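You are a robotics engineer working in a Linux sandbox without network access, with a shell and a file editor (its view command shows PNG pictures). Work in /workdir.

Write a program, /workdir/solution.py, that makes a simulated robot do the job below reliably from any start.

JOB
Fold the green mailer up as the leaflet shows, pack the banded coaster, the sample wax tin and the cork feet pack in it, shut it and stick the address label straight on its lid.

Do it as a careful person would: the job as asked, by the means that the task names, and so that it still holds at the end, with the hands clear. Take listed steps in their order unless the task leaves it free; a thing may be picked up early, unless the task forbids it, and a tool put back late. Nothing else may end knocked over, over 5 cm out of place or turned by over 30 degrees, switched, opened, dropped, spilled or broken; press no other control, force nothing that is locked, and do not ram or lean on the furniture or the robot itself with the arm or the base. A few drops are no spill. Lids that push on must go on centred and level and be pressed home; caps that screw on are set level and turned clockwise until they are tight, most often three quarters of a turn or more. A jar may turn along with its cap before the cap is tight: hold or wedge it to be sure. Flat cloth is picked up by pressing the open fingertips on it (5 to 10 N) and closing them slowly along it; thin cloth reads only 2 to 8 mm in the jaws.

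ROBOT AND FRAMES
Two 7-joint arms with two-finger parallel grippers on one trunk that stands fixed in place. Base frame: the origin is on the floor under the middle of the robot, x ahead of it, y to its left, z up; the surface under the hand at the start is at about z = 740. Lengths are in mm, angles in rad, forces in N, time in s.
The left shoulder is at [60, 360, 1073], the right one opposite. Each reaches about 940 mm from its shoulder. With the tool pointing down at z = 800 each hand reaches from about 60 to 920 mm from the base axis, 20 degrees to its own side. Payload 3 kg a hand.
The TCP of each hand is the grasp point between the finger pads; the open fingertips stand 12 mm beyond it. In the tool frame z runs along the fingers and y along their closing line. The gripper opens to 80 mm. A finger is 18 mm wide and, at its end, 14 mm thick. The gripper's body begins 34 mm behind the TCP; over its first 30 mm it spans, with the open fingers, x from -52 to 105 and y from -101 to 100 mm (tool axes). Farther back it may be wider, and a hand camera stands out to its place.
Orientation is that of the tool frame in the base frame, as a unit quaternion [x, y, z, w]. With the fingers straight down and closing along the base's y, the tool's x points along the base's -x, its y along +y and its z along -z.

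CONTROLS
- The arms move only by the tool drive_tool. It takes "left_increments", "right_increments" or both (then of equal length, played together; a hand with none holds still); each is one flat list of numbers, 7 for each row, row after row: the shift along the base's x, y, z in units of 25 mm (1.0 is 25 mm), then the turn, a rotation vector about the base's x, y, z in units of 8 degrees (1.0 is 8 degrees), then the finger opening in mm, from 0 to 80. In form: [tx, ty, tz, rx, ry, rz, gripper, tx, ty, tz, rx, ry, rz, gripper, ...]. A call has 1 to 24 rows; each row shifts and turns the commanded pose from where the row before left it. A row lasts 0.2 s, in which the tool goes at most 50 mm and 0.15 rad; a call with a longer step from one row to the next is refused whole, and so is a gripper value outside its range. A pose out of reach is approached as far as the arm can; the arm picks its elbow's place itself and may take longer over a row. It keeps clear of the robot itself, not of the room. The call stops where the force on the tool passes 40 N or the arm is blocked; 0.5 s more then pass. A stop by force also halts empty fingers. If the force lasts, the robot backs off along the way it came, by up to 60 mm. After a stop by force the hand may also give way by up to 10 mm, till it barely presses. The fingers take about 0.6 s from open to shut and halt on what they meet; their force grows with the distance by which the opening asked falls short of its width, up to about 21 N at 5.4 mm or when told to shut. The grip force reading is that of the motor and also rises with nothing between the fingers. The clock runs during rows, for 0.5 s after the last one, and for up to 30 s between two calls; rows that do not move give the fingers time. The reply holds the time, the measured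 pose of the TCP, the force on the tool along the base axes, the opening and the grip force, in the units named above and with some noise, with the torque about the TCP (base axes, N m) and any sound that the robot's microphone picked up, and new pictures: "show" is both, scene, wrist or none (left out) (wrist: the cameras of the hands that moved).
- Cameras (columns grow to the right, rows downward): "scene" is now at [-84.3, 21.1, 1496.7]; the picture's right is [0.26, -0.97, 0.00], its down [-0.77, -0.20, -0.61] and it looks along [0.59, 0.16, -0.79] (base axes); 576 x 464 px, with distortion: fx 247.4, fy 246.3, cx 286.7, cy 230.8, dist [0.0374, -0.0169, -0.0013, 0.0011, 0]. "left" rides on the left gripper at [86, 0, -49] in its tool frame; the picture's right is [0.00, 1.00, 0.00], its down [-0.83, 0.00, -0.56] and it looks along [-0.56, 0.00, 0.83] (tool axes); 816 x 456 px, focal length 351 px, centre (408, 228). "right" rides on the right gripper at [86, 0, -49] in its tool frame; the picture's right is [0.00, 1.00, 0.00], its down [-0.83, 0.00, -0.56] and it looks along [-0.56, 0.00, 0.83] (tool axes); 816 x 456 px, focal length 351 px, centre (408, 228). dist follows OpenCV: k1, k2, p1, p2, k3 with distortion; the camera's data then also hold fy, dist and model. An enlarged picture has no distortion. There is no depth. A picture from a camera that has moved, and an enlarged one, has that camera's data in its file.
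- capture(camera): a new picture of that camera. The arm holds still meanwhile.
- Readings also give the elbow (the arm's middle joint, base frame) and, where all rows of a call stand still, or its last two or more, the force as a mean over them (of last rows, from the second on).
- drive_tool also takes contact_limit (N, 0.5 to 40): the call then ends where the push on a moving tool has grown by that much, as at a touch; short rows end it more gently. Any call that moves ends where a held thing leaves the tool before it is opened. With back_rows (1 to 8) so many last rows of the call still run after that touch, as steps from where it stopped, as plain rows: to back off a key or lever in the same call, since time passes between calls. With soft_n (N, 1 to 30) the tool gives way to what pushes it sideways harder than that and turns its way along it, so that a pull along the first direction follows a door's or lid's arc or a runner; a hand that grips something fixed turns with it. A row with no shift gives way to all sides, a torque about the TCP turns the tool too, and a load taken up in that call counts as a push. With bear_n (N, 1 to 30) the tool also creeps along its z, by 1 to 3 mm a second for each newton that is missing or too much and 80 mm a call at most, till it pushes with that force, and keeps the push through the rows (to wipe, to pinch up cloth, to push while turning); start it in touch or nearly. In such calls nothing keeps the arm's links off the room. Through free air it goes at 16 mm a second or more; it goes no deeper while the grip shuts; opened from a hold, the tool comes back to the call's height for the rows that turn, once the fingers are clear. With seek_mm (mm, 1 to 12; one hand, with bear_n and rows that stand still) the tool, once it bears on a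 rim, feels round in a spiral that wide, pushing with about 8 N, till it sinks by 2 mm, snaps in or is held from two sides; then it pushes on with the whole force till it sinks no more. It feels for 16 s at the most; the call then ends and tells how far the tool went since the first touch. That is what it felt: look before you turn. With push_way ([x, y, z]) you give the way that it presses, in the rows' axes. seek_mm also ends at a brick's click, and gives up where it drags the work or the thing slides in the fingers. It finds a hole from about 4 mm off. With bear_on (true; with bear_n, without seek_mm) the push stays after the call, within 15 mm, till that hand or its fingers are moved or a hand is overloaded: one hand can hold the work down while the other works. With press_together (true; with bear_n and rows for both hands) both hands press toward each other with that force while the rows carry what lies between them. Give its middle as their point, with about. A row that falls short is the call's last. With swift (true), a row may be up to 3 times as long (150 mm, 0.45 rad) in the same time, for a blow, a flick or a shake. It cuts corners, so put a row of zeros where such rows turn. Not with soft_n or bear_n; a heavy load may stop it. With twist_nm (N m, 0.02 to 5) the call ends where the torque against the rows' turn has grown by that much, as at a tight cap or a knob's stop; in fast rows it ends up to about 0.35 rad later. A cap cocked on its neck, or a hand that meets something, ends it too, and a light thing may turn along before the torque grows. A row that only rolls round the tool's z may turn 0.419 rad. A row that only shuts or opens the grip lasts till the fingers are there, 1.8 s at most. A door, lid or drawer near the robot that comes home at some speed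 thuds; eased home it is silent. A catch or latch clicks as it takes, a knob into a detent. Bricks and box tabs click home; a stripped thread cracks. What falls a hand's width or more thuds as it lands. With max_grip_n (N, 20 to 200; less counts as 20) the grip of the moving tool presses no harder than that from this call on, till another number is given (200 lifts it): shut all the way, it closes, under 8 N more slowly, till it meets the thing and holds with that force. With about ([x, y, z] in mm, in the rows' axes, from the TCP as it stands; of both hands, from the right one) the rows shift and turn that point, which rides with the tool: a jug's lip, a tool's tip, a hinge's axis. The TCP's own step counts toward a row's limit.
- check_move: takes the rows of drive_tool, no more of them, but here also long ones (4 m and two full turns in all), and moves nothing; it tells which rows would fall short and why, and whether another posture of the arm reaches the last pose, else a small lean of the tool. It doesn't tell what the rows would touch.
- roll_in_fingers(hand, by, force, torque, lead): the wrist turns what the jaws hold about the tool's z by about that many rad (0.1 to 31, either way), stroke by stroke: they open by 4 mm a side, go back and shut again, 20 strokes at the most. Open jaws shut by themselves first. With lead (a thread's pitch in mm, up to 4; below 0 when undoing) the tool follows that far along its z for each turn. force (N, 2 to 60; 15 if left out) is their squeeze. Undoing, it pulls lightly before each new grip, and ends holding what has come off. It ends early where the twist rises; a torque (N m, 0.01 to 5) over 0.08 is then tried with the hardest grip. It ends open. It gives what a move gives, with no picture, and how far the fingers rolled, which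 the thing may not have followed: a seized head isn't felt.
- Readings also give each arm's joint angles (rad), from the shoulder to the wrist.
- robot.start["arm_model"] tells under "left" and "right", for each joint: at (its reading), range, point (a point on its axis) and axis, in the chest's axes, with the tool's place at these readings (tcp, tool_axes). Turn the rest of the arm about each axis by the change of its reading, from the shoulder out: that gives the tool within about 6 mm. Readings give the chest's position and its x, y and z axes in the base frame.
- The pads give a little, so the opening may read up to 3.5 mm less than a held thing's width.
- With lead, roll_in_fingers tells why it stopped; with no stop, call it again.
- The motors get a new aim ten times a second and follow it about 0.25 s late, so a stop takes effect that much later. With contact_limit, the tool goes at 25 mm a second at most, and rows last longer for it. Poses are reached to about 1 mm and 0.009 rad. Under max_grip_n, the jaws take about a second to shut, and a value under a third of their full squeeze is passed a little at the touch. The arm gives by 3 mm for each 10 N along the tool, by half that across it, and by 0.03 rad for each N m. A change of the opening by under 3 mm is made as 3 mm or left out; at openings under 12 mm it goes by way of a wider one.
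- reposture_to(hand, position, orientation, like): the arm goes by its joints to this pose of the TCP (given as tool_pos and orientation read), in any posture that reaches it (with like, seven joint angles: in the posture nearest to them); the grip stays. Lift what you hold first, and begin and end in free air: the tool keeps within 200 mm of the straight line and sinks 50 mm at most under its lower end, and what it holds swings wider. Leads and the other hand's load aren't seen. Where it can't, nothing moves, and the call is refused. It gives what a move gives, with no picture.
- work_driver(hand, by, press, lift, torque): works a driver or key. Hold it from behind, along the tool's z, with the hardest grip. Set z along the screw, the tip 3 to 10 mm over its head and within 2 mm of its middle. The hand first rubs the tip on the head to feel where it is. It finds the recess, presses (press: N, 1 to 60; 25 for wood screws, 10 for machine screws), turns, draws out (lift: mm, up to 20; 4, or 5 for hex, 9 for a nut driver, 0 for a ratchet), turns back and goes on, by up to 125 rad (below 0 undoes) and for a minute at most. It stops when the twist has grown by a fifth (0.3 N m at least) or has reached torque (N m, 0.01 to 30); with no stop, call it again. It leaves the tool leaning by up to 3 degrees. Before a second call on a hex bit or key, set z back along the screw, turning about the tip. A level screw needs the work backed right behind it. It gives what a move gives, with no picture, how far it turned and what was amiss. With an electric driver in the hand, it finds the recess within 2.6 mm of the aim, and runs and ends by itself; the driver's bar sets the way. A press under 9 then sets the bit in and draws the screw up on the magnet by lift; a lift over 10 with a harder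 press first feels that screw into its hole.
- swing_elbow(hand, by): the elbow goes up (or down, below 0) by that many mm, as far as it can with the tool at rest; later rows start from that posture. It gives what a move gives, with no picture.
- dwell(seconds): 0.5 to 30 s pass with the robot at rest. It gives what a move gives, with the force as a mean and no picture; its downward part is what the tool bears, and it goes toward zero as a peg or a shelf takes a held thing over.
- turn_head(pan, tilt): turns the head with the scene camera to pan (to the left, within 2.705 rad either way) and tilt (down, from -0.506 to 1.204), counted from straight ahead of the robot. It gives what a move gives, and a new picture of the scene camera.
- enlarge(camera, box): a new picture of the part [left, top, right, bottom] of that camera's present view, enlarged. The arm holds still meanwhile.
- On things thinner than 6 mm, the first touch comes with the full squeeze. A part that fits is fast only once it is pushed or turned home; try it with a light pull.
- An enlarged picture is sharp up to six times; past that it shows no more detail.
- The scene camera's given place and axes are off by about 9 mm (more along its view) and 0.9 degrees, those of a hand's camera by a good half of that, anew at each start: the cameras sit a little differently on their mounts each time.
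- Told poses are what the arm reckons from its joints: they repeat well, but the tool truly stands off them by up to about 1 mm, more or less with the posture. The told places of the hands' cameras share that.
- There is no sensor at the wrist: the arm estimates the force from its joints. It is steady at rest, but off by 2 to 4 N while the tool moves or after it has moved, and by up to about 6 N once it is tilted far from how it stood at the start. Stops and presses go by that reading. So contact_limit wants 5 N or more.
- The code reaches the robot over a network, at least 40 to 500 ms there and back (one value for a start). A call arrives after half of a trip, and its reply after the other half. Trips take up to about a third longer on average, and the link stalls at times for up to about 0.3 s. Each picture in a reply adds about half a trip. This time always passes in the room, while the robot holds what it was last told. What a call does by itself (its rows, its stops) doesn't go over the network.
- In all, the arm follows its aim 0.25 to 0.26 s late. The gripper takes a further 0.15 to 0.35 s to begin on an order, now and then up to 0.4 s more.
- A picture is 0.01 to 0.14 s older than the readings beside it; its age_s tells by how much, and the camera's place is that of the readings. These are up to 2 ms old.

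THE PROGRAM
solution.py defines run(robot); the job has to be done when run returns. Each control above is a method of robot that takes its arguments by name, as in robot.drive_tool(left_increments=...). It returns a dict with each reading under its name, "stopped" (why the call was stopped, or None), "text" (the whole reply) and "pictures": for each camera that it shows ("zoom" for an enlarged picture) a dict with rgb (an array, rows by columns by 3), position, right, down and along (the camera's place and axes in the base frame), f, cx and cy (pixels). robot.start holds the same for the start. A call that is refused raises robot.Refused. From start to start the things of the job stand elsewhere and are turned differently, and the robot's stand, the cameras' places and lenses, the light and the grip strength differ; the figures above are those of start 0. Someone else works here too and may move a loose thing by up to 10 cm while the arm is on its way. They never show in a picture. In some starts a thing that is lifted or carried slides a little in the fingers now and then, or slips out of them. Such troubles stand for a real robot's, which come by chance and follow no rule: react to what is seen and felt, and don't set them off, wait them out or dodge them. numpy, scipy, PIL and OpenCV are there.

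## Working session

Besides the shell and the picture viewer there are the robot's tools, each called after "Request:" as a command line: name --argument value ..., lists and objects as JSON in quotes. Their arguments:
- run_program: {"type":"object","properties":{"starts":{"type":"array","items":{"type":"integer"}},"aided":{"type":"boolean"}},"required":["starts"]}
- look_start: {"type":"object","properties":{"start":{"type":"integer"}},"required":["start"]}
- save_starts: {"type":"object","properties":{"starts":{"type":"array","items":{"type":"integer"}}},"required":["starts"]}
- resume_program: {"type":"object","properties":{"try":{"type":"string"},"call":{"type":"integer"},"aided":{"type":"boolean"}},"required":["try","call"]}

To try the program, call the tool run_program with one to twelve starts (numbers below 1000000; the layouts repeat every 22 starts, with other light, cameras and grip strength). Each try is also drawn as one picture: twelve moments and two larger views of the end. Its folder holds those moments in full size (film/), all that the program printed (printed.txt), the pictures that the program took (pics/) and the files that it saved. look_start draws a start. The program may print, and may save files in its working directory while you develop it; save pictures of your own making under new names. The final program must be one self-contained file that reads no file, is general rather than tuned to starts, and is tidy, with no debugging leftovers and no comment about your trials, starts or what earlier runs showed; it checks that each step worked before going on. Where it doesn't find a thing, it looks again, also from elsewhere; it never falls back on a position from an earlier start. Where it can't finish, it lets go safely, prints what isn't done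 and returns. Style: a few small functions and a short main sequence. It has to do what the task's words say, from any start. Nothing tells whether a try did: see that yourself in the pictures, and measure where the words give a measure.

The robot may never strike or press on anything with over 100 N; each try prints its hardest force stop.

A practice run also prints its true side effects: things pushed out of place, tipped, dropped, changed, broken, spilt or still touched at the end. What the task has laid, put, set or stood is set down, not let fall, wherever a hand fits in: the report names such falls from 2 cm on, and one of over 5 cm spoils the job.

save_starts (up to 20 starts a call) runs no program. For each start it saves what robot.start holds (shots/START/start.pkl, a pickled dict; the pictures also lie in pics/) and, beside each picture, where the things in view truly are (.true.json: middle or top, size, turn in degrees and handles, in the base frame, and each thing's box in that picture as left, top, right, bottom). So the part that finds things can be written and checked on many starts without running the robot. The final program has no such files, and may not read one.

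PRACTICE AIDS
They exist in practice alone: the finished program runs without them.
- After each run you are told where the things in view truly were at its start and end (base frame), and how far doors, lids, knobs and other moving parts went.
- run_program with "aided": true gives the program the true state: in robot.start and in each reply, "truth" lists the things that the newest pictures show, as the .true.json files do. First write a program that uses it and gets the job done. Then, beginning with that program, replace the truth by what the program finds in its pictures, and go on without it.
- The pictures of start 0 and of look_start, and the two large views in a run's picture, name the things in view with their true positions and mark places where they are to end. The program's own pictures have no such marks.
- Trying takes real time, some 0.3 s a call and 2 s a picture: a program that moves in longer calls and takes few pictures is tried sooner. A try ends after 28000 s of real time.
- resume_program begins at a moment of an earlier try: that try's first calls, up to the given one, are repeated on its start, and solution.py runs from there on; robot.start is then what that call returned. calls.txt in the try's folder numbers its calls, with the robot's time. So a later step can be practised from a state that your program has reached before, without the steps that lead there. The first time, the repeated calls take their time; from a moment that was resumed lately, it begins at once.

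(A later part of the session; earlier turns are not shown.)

```bash
cd /workdir; cat src/a_base.py
```

```text
"""Fold the green mailer, pack it, shut it and stick the label on.

Lengths are in mm and angles in degrees. The mailer's frame has its origin under the middle of
the base, u to the robot's right, v toward the lid and z up. Most steps are written for the
right hand and are mirrored in u for the left one. A pose is (TCP, tool axes, finger opening).
"""
import re
from collections import namedtuple
from contextlib import suppress
from itertools import product

import cv2
import numpy as np
from scipy.spatial.transform import Rotation

LEFT, RIGHT = -1, 1
HAND = {LEFT: 'left', RIGHT: 'right'}
TABLE = 740.0
CLEAR = 1080.0
UP, DOWN, OUT, FRONT = (0, 0, 1), (0, 0, -1), (1, 0, 0), (0, -1, 0)
STILL = [(None, None, None)]


class Snag(Exception):
    """A step did not go as it should."""


# ---------------------------------------------------------------- geometry

def vec(*parts):
    return np.array(parts, float)


def unit(v):
    return np.asarray(v, float) / np.linalg.norm(v)


def sin(angle):
    return np.sin(np.radians(angle))


def cos(angle):
    return np.cos(np.radians(angle))


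def rot(axis, angle):
    return Rotation.from_rotvec(unit(axis) * np.radians(angle)).as_matrix()


def axes(z, x):
    """Tool axes with the fingers along z and the camera on the side of x."""
    z = unit(z)
    x = unit(x - z * np.dot(x, z))
    return np.column_stack([x, np.cross(z, x), z])


def along(dip):
    """The direction toward the lid that dips by this angle."""
    return vec(0, cos(dip), -sin(dip))


def lean(angle):
    """The direction of a tool that leans outward from the vertical."""
    return vec(-sin(angle), 0, -cos(angle))


def fingers(opening):
    return None, None, opening


def raised(pose, height, opening=None):
    return pose[0] + vec(0, 0, height), pose[1], pose[2] if opening is None else opening


def between(start, end, step, turn):
    """Poses after start up to end, at most a step and a turn (rad) apart."""
    shift = end[0] - start[0]
    spin = Rotation.from_matrix(end[1] @ start[1].T).as_rotvec()
    count = max(1, int(np.ceil(max(np.linalg.norm(shift) / step, np.linalg.norm(spin) / turn))))
    return [(start[0] + shift * k / count, Rotation.from_rotvec(spin * k / count).as_matrix() @ start[1])
            for k in range(1, count + 1)]


class Frame:
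    """The frame of a thing, as seen by the hand of one side."""

    def __init__(self, origin, turn, side=RIGHT):
        self.origin, self.turn, self.side = origin, turn, side
        self.axes = turn @ np.diag([side, 1, 1])
        self.yaw = np.degrees(np.arctan2(turn[1, 0], turn[0, 0]))

    @staticmethod
    def flat(x, y, yaw):
        return Frame(vec(x, y, TABLE), rot(UP, yaw))

    def moved(self, shift, turn=0):
        return Frame(self.at(shift), self.turn @ rot(UP, turn), self.side)

    def on(self, side):
        return Frame(self.origin, self.turn, side)

    def tipped(self, angle, pivot):
        """With this side raised, turned about the line u = pivot on the table."""
        spin, point = rot(-self.side * self.turn[:, 1], angle), self.at((pivot, 0, 0))
        return Frame(point + spin @ (self.origin - point), spin @ self.turn, self.side)

    def at(self, point):
        return self.origin + np.asarray(point, float) @ self.axes.T

    def local(self, point):
        return (point - self.origin) @ self.axes

    def pose(self, point, z, x, opening=None):
        return self.at(point), axes(self.axes @ z, self.axes @ x), opening

    def tip(self, point, z, x, opening=None):
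        """The pose that puts the middle between the fingertips at the point."""
        return self.pose(point - 12 * unit(z), z, x, opening)


# ---------------------------------------------------------------- the robot

class Arm:
    """Kinematics of one arm, to choose the posture in which a step begins."""

    def __init__(self, start, side):
        model, chest = start['arm_model'][HAND[side]], vec(*start['chest position'])
        turn = np.array(start['chest axes']).T
        self.side, self.zero = side, vec(*model['at'])
        self.points = np.array(model['point']) @ turn.T + chest
        self.axes = np.array([unit(turn @ axis) for axis in model['axis']])
        self.low, self.high = (np.array(model['range']) + (0.08, -0.08)).T
        self.tcp = turn @ model['tcp'] + chest
        self.tool = Rotation.from_matrix(turn @ np.array(model['tool_axes']).T).as_matrix()

    def forward(self, joints):
        turn, shift, points, directions = np.eye(3), np.zeros(3), [], []
        spins = Rotation.from_rotvec(self.axes * (joints - self.zero)[:, None]).as_matrix()
        for point, axis, spin in zip(self.points, self.axes, spins):
            points.append(turn @ point + shift)
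            directions.append(turn @ axis)
            shift, turn = shift + turn @ (point - spin @ point), turn @ spin
        return np.array(points), np.array(directions), turn @ self.tcp + shift, turn @ self.tool

    @staticmethod
    def rates(points, directions, tcp):
        return np.vstack([np.cross(directions, tcp - points).T / 300, directions.T])

    def swivel(self, points):
        """How far the elbow is swung outward, and the axis of that swing."""
        axis, elbow = unit(points[5] - points[1]), points[3] - points[1]
        out = unit(np.cross(axis, UP))
        return np.degrees(np.arctan2(self.side * elbow @ out, elbow @ np.cross(out, axis))), axis

    def solve(self, pose, joints, swivel=None, rounds=60):
        """Joints near the given ones for the pose, and by how much they miss it."""
        for _ in range(rounds):
            points, directions, tcp, tool = self.forward(joints)
            error = np.r_[(pose[0] - tcp) / 300, Rotation.from_matrix(pose[1] @ tool.T).as_rotvec()]
            rates = self.rates(points, directions, tcp)
            if swivel is not None:
                now, axis = self.swivel(points)
                error = np.r_[error, 0.1 * np.radians(swivel - now)]
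                rates = np.vstack([rates, 0.1 * self.side * np.r_[directions[:3] @ axis, 0, 0, 0, 0]])
            step = rates.T @ np.linalg.solve(rates @ rates.T + 1e-4 * np.eye(len(error)), error)
            joints = np.clip(joints + step / max(1, abs(step).max() / 0.3), self.low, self.high)
            if abs(step).max() < 1e-3:
                break
        return joints, 300 * np.linalg.norm(error)

    def strain(self, joints, poses):
        """How near the arm comes to its limits on the way through the poses."""
        worst = 0
        for pose in poses[:1] + [p for a, b in zip(poses, poses[1:]) for p in between(a, b, 60, 0.3)]:
            joints, miss = self.solve(pose, joints, rounds=8)
            margin = min((joints - self.low).min(), (self.high - joints).min())
            points, directions, tcp, _ = self.forward(joints)
            swing = abs(self.swivel(points)[0] - 56)
            ease = np.linalg.svd(self.rates(points, directions, tcp), compute_uv=False)[-1]
            cramp = max(0, 305 - np.linalg.norm(points[5] - points[1]))
            worst = max(worst, miss + 80 * max(0, 0.17 - margin) + 40 * max(0, 0.27 - ease) + 0.15 * cramp
                        + 0.05 * swing + 0.2 * max(0, swing - 28))
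        return worst

    def postures(self, poses, now):
        """(cost, joints) for the first pose, best first."""
        found = []
        for roll in (-2.4, 0.6):
            joints = vec(-0.9, 0.9, 1.7, 2.2, -0.95, 1.3, roll)
            for swivel in (50, 35, 20, 65, 80, 95):
                joints, miss = self.solve(poses[0], joints, swivel)
                twin = joints * (1, -1, 1, 1, 1, 1, 1) - np.pi * np.sign(joints) * (1, 0, 1, 0, 0, 0, 0)
                for option in (joints, twin):
                    if miss < 3 and (self.low <= option).all() and (option <= self.high).all() \
                            and (option[1] > 0 or now[1] < -0.3):
                        found.append((self.strain(option, poses) + abs(option - now)[:3].max(), option))
        return sorted(found, key=lambda item: item[0])


class Rig:
    """The two arms, driven through poses in the base frame."""

    def __init__(self, robot):
        self.robot, self.state = robot, robot.start
        self.arms = {side: Arm(robot.start, side) for side in HAND}
        self.aim = {side: self.pose(side) for side in HAND}
        self.opening = {side: min(80.0, self.width(side)) for side in HAND}
        self.holding = {side: False for side in HAND}
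        self.clicks, self.source, self.lifted = 0, None, set()

    def pose(self, side):
        return (vec(*self.state[HAND[side] + '_tool_pos']),
                Rotation.from_quat(self.state[HAND[side] + '_orientation']).as_matrix())

    def width(self, side):
        return self.state[HAND[side] + '_grip_width']

    def force(self, side):
        return np.linalg.norm(self.state[HAND[side] + '_contact_force'])

    def joints(self, side):
        return vec(*self.state[HAND[side] + '_joint angles'])

    def postures(self, side, poses):
        return self.arms[side].postures(poses, self.joints(side))

    def cost(self, side, poses):
        found = self.postures(side, poses)
        return found[0][0] if found else np.inf

    def plan(self, side, way, step, turn):
        """The way cut into poses that are one row apart."""
        poses = [(*self.aim[side], self.opening[side])]
        for pose in way:
            goal = [old if new is None else new for old, new in zip(poses[-1], pose)]
            poses += [(*part, goal[2]) for part in between(poses[-1], goal, step, turn)]
        return poses[1:]

    def rows(self, side, poses):
        rows = []
        for position, tool, opening in poses:
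            spin = Rotation.from_matrix(tool @ self.aim[side][1].T).as_rotvec(degrees=True)
            rows += [*(position - self.aim[side][0]) / 25, *spin / 8, opening]
            self.aim[side], self.opening[side] = (position, tool), opening
            self.holding[side] &= opening == 0
            if side == LEFT and opening:
                self.source = None
        return [float(number) for number in rows]

    def together(self, ways, step=45, turn=0.14, **options):
        """Drive each hand through its poses; None in a pose leaves that part as it is."""
        plans = {side: self.plan(side, way, step, turn) for side, way in ways.items()}
        count = max(map(len, plans.values()))
        plans = {side: poses + poses[-1:] * (count - len(poses)) for side, poses in plans.items()}
        for first in range(0, count, 24):
            rows = {HAND[side] + '_increments': self.rows(side, plans[side][first:first + 24]) for side in plans}
            self.state = self.robot.drive_tool(**rows, **options)
            self.clicks += str(self.state.get('heard')).count('click')
            if self.state['stopped']:
                self.aim.update({side: self.pose(side) for side in plans})
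                freed = re.search(r'row (\d+) \((\w+) hand\): the held thing left', self.state['stopped'])
                if not freed or self.holding[LEFT if freed[2] == 'left' else RIGHT]:
                    raise Snag('a move was stopped: %s' % self.state['stopped'])
                rest = {side: poses[first + int(freed[1]) - 1:] for side, poses in plans.items()}
                return self.together(rest, step, turn, **options)
        for side in plans:
            miss = np.linalg.norm(self.pose(side)[0] - self.aim[side][0])
            if miss > 16 or (miss > 3 and self.force(side) < 6):
                self.aim[side] = self.pose(side)

    def go(self, side, way, step=45, **options):
        self.together({side: way}, step, **options)

    def press(self, side, force, way=STILL * 8, step=45, **options):
        """Drive on while the hand bears down with this force."""
        self.go(side, way, step, bear_n=force, push_way=list(DOWN), **options)

    def feel(self, side, way):
        """Drive slowly, and only until the hand touches something."""
        with suppress(Snag):
            self.go(side, way, 5, contact_limit=8)

    def wait(self, seconds):
        self.state = self.robot.dwell(seconds=seconds)

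    def above(self, side, pose, height):
        """The pose brought up to this height, and nearer to the shoulder if that is out of reach."""
        position = vec(*pose[0][:2], max(height, pose[0][2]))
        wrist = position - 210 * pose[1][:, 2] - self.arms[side].points[1]
        excess = max(0, np.linalg.norm(wrist) - 765)
        return position - 1.1 * excess * unit(wrist * (1, 1, 0)), pose[1], None

    def rise(self, side, height=CLEAR):
        if self.pose(side)[0][2] < height - 5:
            self.aim[side] = self.pose(side)
            self.go(side, [self.above(side, self.aim[side], height)])

    def reposture(self, side, poses):
        """Go by the joints to the first pose, in the posture that best suits the rest."""
        position, tool = poses[0][:2]
        for _, joints in self.postures(side, poses)[:5]:
            try:
                self.state = self.robot.reposture_to(
                    hand=HAND[side], position=position.tolist(), like=joints.tolist(),
                    orientation=Rotation.from_matrix(tool).as_quat().tolist())
            except self.robot.Refused:
                continue
            self.aim[side] = self.pose(side) if self.state['stopped'] else (position, tool)
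            if self.state['stopped']:
                raise Snag('a move was stopped: %s' % self.state['stopped'])
            return True
        return False

    def fly(self, side, poses):
        """The same; where the robot finds no way, roll the wrist and go straight there first."""
        if self.reposture(side, poses):
            return
        if not self.postures(side, poses):
            raise Snag('the %s arm cannot reach its place' % HAND[side])
        arm, joints = self.arms[side], self.joints(side)
        roll = (self.postures(side, poses)[0][1] - joints) * (0, 0, 0, 0, 0, 0, 1)
        self.go(side, [(None, arm.forward(joints + share * roll)[3], None) for share in (0.5, 1)]
                + [(*poses[0][:2], None)], 30)
        self.reposture(side, poses)

    def enter(self, side, poses, height=CLEAR):
        """Come down from above to the first pose, ready for the rest."""
        self.rise(side, height)
        self.fly(side, [self.above(side, poses[0], height)] + poses)
        self.go(side, poses[:1])

    def park(self, side):
        """Out of the scene camera's view and of the other arm's way."""
        self.rise(side)
        self.fly(side, [(vec(330, -560 * side, 1120), axes(DOWN, vec(-1, -0.3 * side, 0)))])
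```

```bash
cd /workdir; cat src/b_model.py
```

```text
# ---------------------------------------------------------------- shapes

# Each panel of the blank with its parent and its outline, which begins and ends on its crease.
SPINE = {
    'base': (None, [(103.2, -63.8), (103.2, 63.8)]),
    'front': ('base', [(-100.5, -63.8), (-100.5, -130.2), (-10.5, -130.2), (-6, -121.5)]),
    'back': ('base', [(100.5, 63.8), (100.5, 131.7)]),
    'lid': ('back', [(92.3, 131.7), (92.3, 256.1)]),
    'tuck': ('lid', [(87.5, 256.1), (87.5, 298), (80, 312), (66, 317.5)])}
EAR = [(99.8, 67.5), (157, 67.5), (159.8, 70.5), (159.8, 113), (135, 126), (99.8, 128.5)]
FLAPS = {
    'front_ear': ('front', [(u, -v) for u, v in EAR[::-1]]),
    'back_ear': ('back', EAR),
    'outer': ('base', [(103.2, -65.5), (170.2, -65.5), (170.2, 65.5), (103.2, 65.5)]),
    'top': ('outer', [(170.2, -61.5), (177.2, -61.5), (177.2, 61.5), (170.2, 61.5)]),
    'inner': ('top', [(177.2, -61.5), (242.3, -58.5), (243.2, -40), (242, 0), (243.2, 40), (242.3, 58.5),
                      (177.2, 61.5)]),
    'wing': ('lid', [(92.2, 134), (105, 137), (120, 146), (135, 163), (150, 188), (150, 229), (92.2, 250)])}


def mirrored(outline):
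    return [(-u, v) for u, v in outline[::-1]]


def part(name, side):
    return name, side * (name in FLAPS)


PANELS = {(name, 0): ((parent, 0), half + mirrored(half)) for name, (parent, half) in SPINE.items()}
PANELS.update({(name, side): (part(parent, side), outline if side == RIGHT else mirrored(outline))
               for side in HAND for name, (parent, outline) in FLAPS.items()})
CREASES = list(PANELS)[1:]


def mailer_faces(box, angles):
    """Both faces of each panel, counterclockwise as seen from outside the card."""
    moves, faces = {}, []
    for key, (parent, outline) in PANELS.items():
        points = np.c_[outline, [1.45] * len(outline)]
        turn, shift = moves.get(parent, (box.turn, box.origin))
        spin = rot(points[0] - points[-1], angles.get(key, 0))
        turn, shift = moves[key] = turn @ spin, shift + turn @ (points[0] - spin @ points[0])
        points = points @ turn.T + shift
        faces += [points + 1.45 * turn[:, 2], points[::-1] - 1.45 * turn[:, 2]]
    return faces


def mailer_outline(box, angles, count):
    """So many points on each edge of the card."""
    return np.vstack([np.linspace(face, np.roll(face, 1, 0), count, False).reshape(-1, 3)
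                      for face in mailer_faces(box, angles)[::2]])


def block(width, depth, half_height, lift=0):
    corners = vec((1, -1, 0), (1, 1, 0), (-1, 1, 0), (-1, -1, 0)) * (width / 2, depth / 2, 0) + (0, 0, lift)
    low, high = corners - (0, 0, half_height), corners + (0, 0, half_height)
    return [high] + [vec(low[k - 1], low[k], high[k], high[k - 1]) for k in range(4)]


def disc(radius):
    return [radius * vec(*[(cos(angle), sin(angle), 0) for angle in range(0, 360, 15)])]


# Points on the gripper's body, its camera and the wrist, in the tool's axes.
HULL = vec(*[(x, y, z) for x, z in ((-24, -35), (24, -35), (-32, -100), (32, -100)) for y in range(-100, 101, 25)],
           (-53, 0, -47), (70, 0, -49), (110, 0, -49), (110, 0, -88), (-55, 0, -200), (55, 0, -200))

Look = namedtuple('Look', 'image layers height size blur swing least')
LOOKS = {
    'coaster': Look('dark', [(1, block(60, 80, 8)), (0, block(12, 95, 41.5, 49.5))], 8, 62, 15, 45, 0.55),
    'lying coaster': Look('plain', [(1, block(95, 95, 6))], 6, 62, 20, 45, 0.5),
    'tin': Look('gleam', [(0.6, disc(22.3)), (-0.5, disc(19.5))], 16, 30, 4.5, 0, 0.42),
    'cork': Look('red', [(1, block(36, 70, 8))], 8, 50, 20, 90, 0.55),
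    'label': Look('white', [(1, block(76, 114, 0))], 75, 78, 20, 45, 0.7)}


# ---------------------------------------------------------------- room on the table

CELL = 4
GRID = np.dstack([*np.mgrid[100:1000:CELL, -700:700:CELL], np.full((225, 350), TABLE)])

# The x of the table's front and back edge, and how far each spot is from anything and from anything tall.
Table = namedtuple('Table', 'front back room headroom')

# What a piece of work asks of the mailer's place: the margin from its middle to the table's edge, points (u, v)
# with nothing and with nothing tall on them, and how near to a side's shoulder and how far points (0, v) may be.
Needs = namedtuple('Needs', 'margin bare low reaches')
ROLLING = Needs(50, [(243, 90), (243, 115), (205, 140), (165, 170)], [(0, 0)],
                [(RIGHT, -194, 450, 900), (RIGHT, 245, 0, 770), (LEFT, 270, 0, 800), (LEFT, 0, 420, 900)])
WALLING = Needs(100, [(255, 0), (270, 65), (230, 100), (190, 135)], [(0, 0)],
                [(LEFT, 0, 520, 630), (RIGHT, 0, 520, 630)])
CREASING = Needs(85, list(product((185, 230, 278), (40, 85, 125))), [(170, 168), (260, 168), (330, 78), (410, 58)],
                 [(LEFT, 0, 460, 630), (RIGHT, 0, 520, 680)])
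SHUTTING = Needs(100, [(150, 100), (120, 150)], [(175, 65)], [(LEFT, 0, 560, 650), (RIGHT, 0, 530, 630)])


def tidied(shares, holes, specks):
    """A mask of the cells, without holes and specks of these sizes."""
    mask = cv2.morphologyEx(np.uint8(shares > 0.5), cv2.MORPH_CLOSE, np.ones(holes))
    return cv2.morphologyEx(mask, cv2.MORPH_OPEN, np.ones(specks))


def clearance(free):
    """How far each spot is from the nearest one that is not free; below zero within those."""
    return CELL * (cv2.distanceTransform(free, cv2.DIST_L2, 5) - cv2.distanceTransform(1 - free, cv2.DIST_L2, 5))


def best_place(table, box, angles, needs):
    """A place about square to the robot that meets the needs, with room for the card on the way there."""
    def spots(points, share=1):
        x, y, yaw = (start + share * (options - start)).T
        u, v = points[:, :1], points[:, 1:2]
        return np.dstack([x + u * cos(yaw) - v * sin(yaw), y + u * sin(yaw) + v * cos(yaw)])

    def lack(gap, points, share=1, room=table.room):
        return np.maximum(0, gap - View.sample(room, (spots(points, share) - GRID[0, 0, :2])[..., ::-1] / CELL).min(0))

    card = mailer_outline(Frame(np.zeros(3), np.eye(3)), angles, 4)
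    card, start = card[card[:, 2] < 90], np.r_[box.origin[:2], box.yaw]
    options = np.mgrid[0:221:10, -140:141:10, -102:-65:3].reshape(3, -1).T + (table.front + needs.margin, start[1], 0)
    cost = (lack(40, card) / 22) ** 2 + (lack(15, vec(*needs.bare)) / 10) ** 2
    cost += (lack(20, vec(*needs.low), room=table.headroom) / 7) ** 2
    cost += sum((lack(12, card, share) / 2.5) ** 2 for share in (0.25, 0.5, 0.75, 1))
    cost += ((options[:, 2] + 90) / 7) ** 2 + (np.linalg.norm((options - start)[:, :2], axis=1) / 150) ** 2
    for side, v, least, most in needs.reaches:
        reach = np.linalg.norm(spots(vec((0, v)))[0] - (60, -360 * side), axis=1)
        cost += (np.maximum(0, least - reach) / 22) ** 2 + (np.maximum(0, reach - most) / 12) ** 2
    return Frame.flat(*options[cost.argmin()])


# ---------------------------------------------------------------- pictures

WOOD = vec(156, 126, 88)


class View:
    """A picture; errors holds each camera's shift (mm) and turn (degrees) off its told place."""

    def __init__(self, picture, camera, errors):
        self.camera, self.errors, self.focus = camera, errors, picture['f']
        self.position, self.middle = vec(*picture['position']), vec(picture['cx'], picture['cy'])
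        self.axes = np.column_stack([picture['right'], picture['down'], picture['along']])
        rgb = cv2.GaussianBlur(picture['rgb'].astype(np.float32), (0, 0), 0.8) + 6
        table = (rgb[..., 0] > 1.05 * rgb[..., 1]) & (rgb[..., 0] > 1.4 * rgb[..., 2])
        if table.mean() > 0.05:
            rgb *= WOOD / np.median(rgb[table], axis=0)
        red, green, blue = rgb.transpose(2, 0, 1)
        tint, warmth = np.log(green / red), np.log(red / blue)
        self.level = green - red
        self.gleam = np.log(blue / WOOD[2])
        self.green = (tint > 0.2) & (green > blue + 2)
        self.plain = tint < 0.1
        self.wood = (abs(tint + 0.25) < 0.17) & (warmth > 0.36)
        self.red = (tint < -0.62) & (red > 70)
        self.dark = (warmth < 0.3) & (red < 85) & ~self.green
        self.white = (blue > 125) & ~self.green

    def local(self, points):
        error = self.errors[self.camera]
        turn = self.axes @ Rotation.from_rotvec(error[3:], degrees=True).as_matrix()
        return (points - self.position - self.axes @ error[:3]) @ turn

    def flatten(self, local):
        return self.middle + self.focus * local[..., :2] / np.maximum(local[..., 2:], 5)

    def project(self, points):
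        return self.flatten(self.local(points))

    def shows(self, face):
        corners = self.local(face)
        return corners[:, 2].min() > 15 and np.cross(corners, np.roll(corners, -1, 0)).sum(0) @ corners[0] < 0

    def silhouette(self, faces):
        mask = np.zeros(self.level.shape, np.uint8)
        for face in filter(self.shows, faces):
            cv2.fillPoly(mask, [np.int32(self.project(face) * 8)], 1, shift=3)
        return mask

    def misfit(self, faces):
        """How far (mm2) the card reaches out of the faces, and the table into them."""
        scale, mask = self.focus / self.local(faces[0][0])[2], self.silhouette(faces)
        margin, area = np.ones((2 * int(3 * scale) + 1,) * 2), 0
        for colour, own in ((self.green, mask), (self.wood, 1 - mask)):
            patches = cv2.morphologyEx(np.uint8(colour), cv2.MORPH_OPEN, margin)
            pieces = cv2.connectedComponents(patches)[1]
            area += (np.isin(pieces, np.unique(pieces[own & patches > 0])) & (cv2.dilate(own, margin) == 0)).sum()
        return area / scale ** 2

    @staticmethod
    def sample(image, pixels):
        return cv2.remap(image.astype(np.float32), pixels.astype(np.float32), None, cv2.INTER_LINEAR)

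    def bareness(self, place, width):
        """The share of bare table on both sides of a thing of this width."""
        spots = np.dstack(np.meshgrid(np.outer((-1, 1), width / 2 + vec(16, 24, 32)), (-18, 0, 18), 16))
        return self.sample(self.wood, self.project(place.at(spots))).mean()

    def edges(self, faces, reach):
        """Where green meets wood near the outline of the faces.

        Gives the points of the outline as blends of the corners, and for each its pixel and normal.
        """
        corners, blends, first = np.vstack(faces), [], 0
        for face in faces:
            for k in range(len(face) * self.shows(face)):
                count = int(np.linalg.norm(face[k] - face[k - 1]) / 6)
                blends += [(first + (k - 1) % len(face), first + k, (n + 0.5) / count) for n in range(count)]
            first += len(face)
        start, end, share = np.array(blends + [(0, 1, 0)]).T
        blends = np.zeros((len(share), len(corners)))
        blends[range(len(share)), start.astype(int)], blends[range(len(share)), end.astype(int)] = 1 - share, share
        local, flat = self.local(blends @ corners), self.project(corners)
        pixels, scale = self.flatten(local), self.focus / np.maximum(local[:, 2:], 15)
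        normals = (flat[end.astype(int)] - flat[start.astype(int)])[:, ::-1] * (-1, 1)
        normals /= np.linalg.norm(normals, axis=1, keepdims=True) + 1e-6
        steps = np.arange(-reach - 4, reach + 4.1, 0.5)
        lines = pixels[:, None] + (normals * scale)[:, None] * steps[:, None]
        covered = self.sample(self.silhouette(faces), lines)
        level, green, wood = (self.sample(image, lines) for image in (self.level, self.green, self.wood))
        drop = (level[:, :-4] - level[:, 4:])[:, 6:-6]
        best = (drop * green[:, 2:-14] * wood[:, 14:-2] / (1 + (steps[8:-8] / reach) ** 2)).argmax(1) + 8
        rows = np.arange(len(best))[:, None]
        near = best[:, None] + np.arange(-6, 7)
        profile = level[rows, near]
        inside = np.clip((profile - profile[:, -1:]) / np.maximum(profile[:, :1] - profile[:, -1:], 1), 0, 1)
        offset = steps[best] + 0.5 * (inside.sum(1) - 6.5)
        good = (green[rows, near[:, :1]] * wood[rows, near[:, -1:]] > 0.5).all(1) \
            & (covered[:, (steps > 3) & (steps < 5)].max(1) < 0.5) & (covered[:, steps == -3][:, 0] > 0.5)
        return blends[good], (pixels + normals * scale * offset[:, None])[good], (normals / scale)[good]


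def fit_mailer(views, box, angles, loose=(), calibrate=False):
    """The place and the crease angles, and the cameras' errors if asked, that put the outline on the edges."""
    errors = views[0].errors
    guess = np.r_[box.origin[:2], box.yaw, [angles[key] for key in CREASES]]
    spread = np.r_[10, 10, 3, [0.01 if calibrate else 2 if key in loose else 0.8 if angles[key] else 0.4 for key in CREASES]]
    if calibrate:
        guess = np.r_[guess, np.zeros(18)]
        spread = np.r_[spread, 3, 3, 6, 0.3, 0.3, 0.3, [1.5, 1.5, 4, 0.15, 0.15, 0.15] * 2]

    def faces(numbers):
        if calibrate:
            errors.update(zip(('scene', 'left', 'right'), numbers[-18:].reshape(3, 6)))
        return mailer_faces(Frame.flat(*numbers[:3]), dict(zip(CREASES, numbers[3:])))

    def misses(numbers):
        corners = np.vstack(faces(numbers))
        return np.concatenate([((view.project(blends @ corners) - pixels) * normals).sum(1)
                               for view, (blends, pixels, normals) in zip(views, edges)])

    numbers = guess.copy()
    for reach in (14, 10, 6, 4, 3, 2):
        edges = [view.edges(faces(numbers), reach) for view in views]
        miss = misses(numbers)
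        rates = np.column_stack([(misses(numbers + step) - miss) / 0.01 for step in 0.01 * np.diag(spread)])
        change = np.zeros(len(numbers))
        for _ in range(6):
            weights = 1 / (1 + ((miss + rates @ change) / (0.25 * reach)) ** 2)
            normal = (rates.T * weights) @ rates + np.eye(len(numbers))
            change = -np.linalg.solve(normal, (rates.T * weights) @ miss + (numbers - guess) / spread)
        numbers = numbers + change * spread
    faces(numbers)
    return Frame.flat(*numbers[:3]), dict(zip(CREASES, numbers[3:]))


def search(view, image, layers, place, turns, reach, size, step, blur):
    """The place near a given one where a thing's drawing matches the image best, both cast on its plane.

    The drawing is made of layers: (shade, faces in the thing's frame).
    """
    def contrast(picture):
        return picture - cv2.GaussianBlur(picture, (0, 0), blur / step)

    inner, outer = int(size / step), int((size + reach) / step)
    grid = np.dstack([*np.mgrid[-outer:outer + 1, -outer:outer + 1] * step, np.zeros((2 * outer + 1,) * 2)])
    plan, eye = contrast(view.sample(image, view.project(place.at(grid)))), place.local(view.position)
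    plan[::2] += 0.02  # a faint grain keeps blank parts from matching by chance
    found = []
    for turn in turns:
        drawing = np.zeros((6 * inner + 3,) * 2, np.float32)
        for shade, faces in layers:
            for face in faces:
                rays = face @ rot(UP, turn).T - eye
                cast = eye - rays * eye[2] / np.minimum(rays[:, 2:], -20)
                cv2.fillPoly(drawing, [np.int32(np.round(3 * (cast[:, 1::-1] / step + inner) + 1))], shade)
        pattern = contrast(cv2.resize(drawing, (2 * inner + 1,) * 2, interpolation=cv2.INTER_AREA))
        _, score, _, (column, row) = cv2.minMaxLoc(cv2.matchTemplate(plan, pattern, cv2.TM_CCOEFF_NORMED))
        found.append((score, turn, grid[row + inner, column + inner]))
    score, turn, shift = max(found, key=lambda item: item[0])
    return place.moved(shift, turn), score


def spot(view, look, place, reach):
    """Where near this place a loose thing stands in a picture, and how well it matches (up to 1)."""
    place, swing = place.moved((0, 0, look.height)), look.swing

    def match(guess, reach, step, notch):
        turns = notch * np.arange(-(swing // notch), swing // notch + 1)
        return search(view, getattr(view, look.image), look.layers, guess, turns, reach, look.size, step, look.blur)

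    tall = look.layers[-1][1][0][0, 2]
    count = int(reach * tall / np.linalg.norm(view.position - place.origin) / 10) + 1
    tiles = (np.arange(count) * 2 + 1) * reach / count - reach
    place, score = max((match(place.moved((u, v, 0)), reach / count + 3, 1.5, 9) for u in tiles for v in tiles),
                       key=lambda item: item[1])
    for step, notch in ((1.5, 4), (1, 1.5), (0.7, 0.5)):
        swing = min(swing, 4 * notch)
        place, score = match(place, 10 * step, step, notch)
    return place.moved((0, 0, -look.height)), score
```

```bash
cd /workdir; cat src/b_eyes.py
```

```text
class Eyes:
    """Keeps track of the mailer and finds the loose things."""

    def __init__(self, rig):
        self.rig, self.robot = rig, rig.robot
        self.errors = {camera: np.zeros(6) for camera in ('scene', 'left', 'right')}
        self.wide = View(self.robot.turn_head(pan=0.05, tilt=0.92)['pictures']['scene'], 'scene', self.errors)
        self.box, self.angles, self.seen, self.table = None, dict.fromkeys(CREASES, 0), {}, None

    def overview(self, middle, radius):
        """An enlarged picture of the scene camera."""
        ring = self.wide.project(middle + disc(radius)[0])
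        window = np.clip([ring.min(0), ring.max(0)], 0, self.wide.level.shape[::-1])
        reply = self.robot.enlarge(camera='scene', box=window.astype(int).ravel().tolist())
        return View(reply['pictures']['zoom'], 'scene', self.errors)

    def closeup(self, side):
        return View(self.robot.capture(camera=HAND[side])['pictures'][HAND[side]], HAND[side], self.errors)

    def seek(self, view, place, reach, swing):
        """The mailer's rough place, and how well it matches."""
        shape = mailer_faces(Frame(np.zeros(3), np.eye(3)), self.angles)
        return search(view, view.green, [(1, shape)], place, range(-swing, swing + 1, 5), reach, 340, 5, 60)

    def calibrate(self, views):
        """Find the cameras' errors on the flat blank, from a scene picture and some of the hands."""
        told = self.box
        box = fit_mailer(views[1:], self.seek(views[1], told, 50, 0)[0], self.angles)[0]
        true, seen = views[0].local(box.origin), views[0].local(told.origin)
        right, down = np.degrees(true[:2] / true[2] - seen[:2] / seen[2])
        self.errors['scene'] = vec(0, 0, 0, -down, right, 0)
        self.box = fit_mailer(views, box, self.angles, calibrate=True)[0]

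    def sweep(self, view, box, keys):
        """The crease angles, of which these are tried far and wide."""
        angles = dict(self.angles)
        for key in keys:
            options = [{**angles, key: angles[key] + change} for change in sorted(range(-48, 49, 6), key=abs)]
            misfits = [view.misfit(mailer_faces(box, option)) for option in options]
            angles = next(option for option, misfit in zip(options, misfits) if misfit < min(misfits) + 60)
        return angles

    def locate(self, side=RIGHT, **angles):
        """Measure the mailer anew; the angles are those expected of the creases that were worked."""
        angles = {part(name, side): angle for name, angle in angles.items()}
        self.angles.update(angles)
        views = [self.overview(self.box.at((0, 70, 30)), 330)]
        views += [self.closeup(hand) for hand in HAND if self.rig.pose(hand)[0][2] < 1000]
        fits, guess = [], (self.box, self.angles)
        for stage in range(4):
            fit = fit_mailer(views, *guess, angles)
            fits.append((views[0].misfit(mailer_faces(*fit)), fit))
            misfit, (box, fitted) = min(fits, key=lambda item: item[0])
            if misfit < 250:
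                break
            if stage == 1:
                guess = self.seek(views[0], self.seek(views[0], box, 130, 30)[0], 30, 5)[0], self.angles
            else:
                guess = box, self.sweep(views[0], box, [key for key in CREASES if key in angles or self.angles[key]])
        self.box, self.seen = box, fitted
        self.angles.update({key: fitted[key] for key in angles if angles[key] not in (0, 90)})
        if misfit > 2500:
            raise Snag('the mailer does not look as it should')
        return box

    def demand(self, side=RIGHT, **least):
        for name, angle in least.items():
            if self.seen[part(name, side)] < angle:
                raise Snag('the %s is not folded far enough' % name.replace('_', ' '))

    def stayed(self):
        """Whether the mailer is still where it was."""
        before, corners = self.box, vec((-100, -64, 0), (100, 64, 0))
        return np.linalg.norm(self.locate().at(corners) - before.at(corners), axis=1).max() < 6

    def recheck(self):
        if not self.stayed():
            raise Snag('the mailer has moved')

    def find(self, name):
        """Search the table for a loose thing with the scene camera, then with a hand's; gives place and picture."""
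        look = LOOKS[name]
        areas = [Frame.flat(540, y, -90) for y in (330, 0, -330)]
        for close, area in product((False, True), areas[::-1] if name == 'label' else areas):
            if close:
                side = LEFT if area.origin[1] >= 0 else RIGHT
                self.rig.enter(side, [area.pose((0, -20, 340), DOWN, FRONT)])
                view = self.closeup(side)
                self.rig.park(side)
            else:
                view = self.overview(area.at((0, 0, look.height)), 380)
            place, score = spot(view, look, area, 380)
            if score > look.least:
                return place, view
        raise Snag('the %s was not found' % name)

    def refine(self, name, place):
        """The thing's place as the left hand sees it from nearby."""
        look = LOOKS[name]
        found, score = spot(self.closeup(LEFT), look._replace(swing=min(18, look.swing)), place, 20)
        if score < look.least + 0.08:
            raise Snag('the %s is not where it was' % name)
        return found

    def lies_inside(self, name):
        """Whether the left hand sees the thing on the mailer's floor or on the coaster."""
        look, view = LOOKS[name], self.closeup(LEFT)
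        for level in (3, 15):
            found, score = spot(view, look, self.box.moved((0, 0, level)), 75)
            if score > look.least - 0.08 and (abs(self.box.local(found.origin)[:2]) < (85, 50)).all():
                return True
        return False

    def measure_table(self, view):
        """Its edges, and the leaflet on it, from a scene picture of the flat blank."""
        pixels, (x, y, _) = view.project(GRID), self.box.origin
        top = tidied(view.sample(view.wood | view.green, pixels), (3, 3), (5, 5))[:, abs(GRID[0, :, 1] - y - 80) < 200]
        xs = GRID[:, :1, 0]
        front = np.clip(np.median((xs * (top == 0) * (xs < x - 100)).max(0)), x - 200, x - 130)
        back = np.clip(np.median((xs * top).max(0)), x + 300, x + 480)
        tall = tidied(view.sample(view.white, pixels), (15, 15), (1, 41)) * (xs > x)
        self.table = Table(front, back, np.ones(tall.shape), clearance(1 - tall))

    def chart(self, names=()):
        """Map how far each spot of the table is from these loose things and from all that is not table."""
        view = self.overview(self.box.at((0, 70, 0)), 520)
        if not self.table:
            self.measure_table(view)
        pixels = view.project(GRID)
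        free = tidied(view.sample(view.wood | view.green, pixels), (3, 3), (1, 1))
        hidden = view.sample(view.silhouette(mailer_faces(self.box, self.angles)), pixels)
        hidden = cv2.dilate(hidden, np.ones((5, 5))) > 0
        free[hidden] = self.table.room[hidden] > 0
        free[GRID[..., 0] < self.table.front + 15] = 1
        for name in names:
            spots, corners = self.find(name)[0].local(GRID), LOOKS[name].layers[0][1][0]
            free[(abs(spots) < abs(corners).max(0))[..., :2].all(2)] = 0
        self.table = self.table._replace(room=clearance(free))

    def crowding(self, pose):
        """How much too near a hand that comes down to this pose gets to the wall and to the mailer."""
        hand, card = pose[0] + HULL @ pose[1].T, mailer_outline(self.box, self.angles, 10)
        gaps = np.linalg.norm(card[:, None, :2] - hand[:, :2], axis=2)[card[:, 2:] > hand[:, 2] - 8]
        return max(0, hand[:, 0].max() - self.table.back + 4) + 25 - gaps.min(initial=25)


def survey(rig, eyes):
    """Find the flat blank, and look at it with both hands to learn how the cameras truly sit."""
    for error in eyes.errors.values():
        error[:] = 0
    middle = Frame.flat(480, 40, -90)
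    views = [eyes.overview(middle.at((0, 90, 0)), 460)]
    box, score = eyes.seek(views[0], middle, 220, 45)
    if score < 0.55:
        raise Snag('the blank was not found')
    eyes.box = box = fit_mailer(views, box, eyes.angles)[0]
    for side in HAND:
        poses = [box.on(side).pose(point, DOWN, camera, 80) for point, camera in
                 (((150, -20, 200), FRONT), ((-50, -20, 200), FRONT), ((70, 130, 190), OUT), ((80, -40, 120), OUT))]
        rig.enter(side, poses)
        for pose in poses:
            rig.go(side, [pose] + STILL)
            views.append(eyes.closeup(side))
        rig.park(side)
    eyes.recheck()
    eyes.calibrate(views)
```

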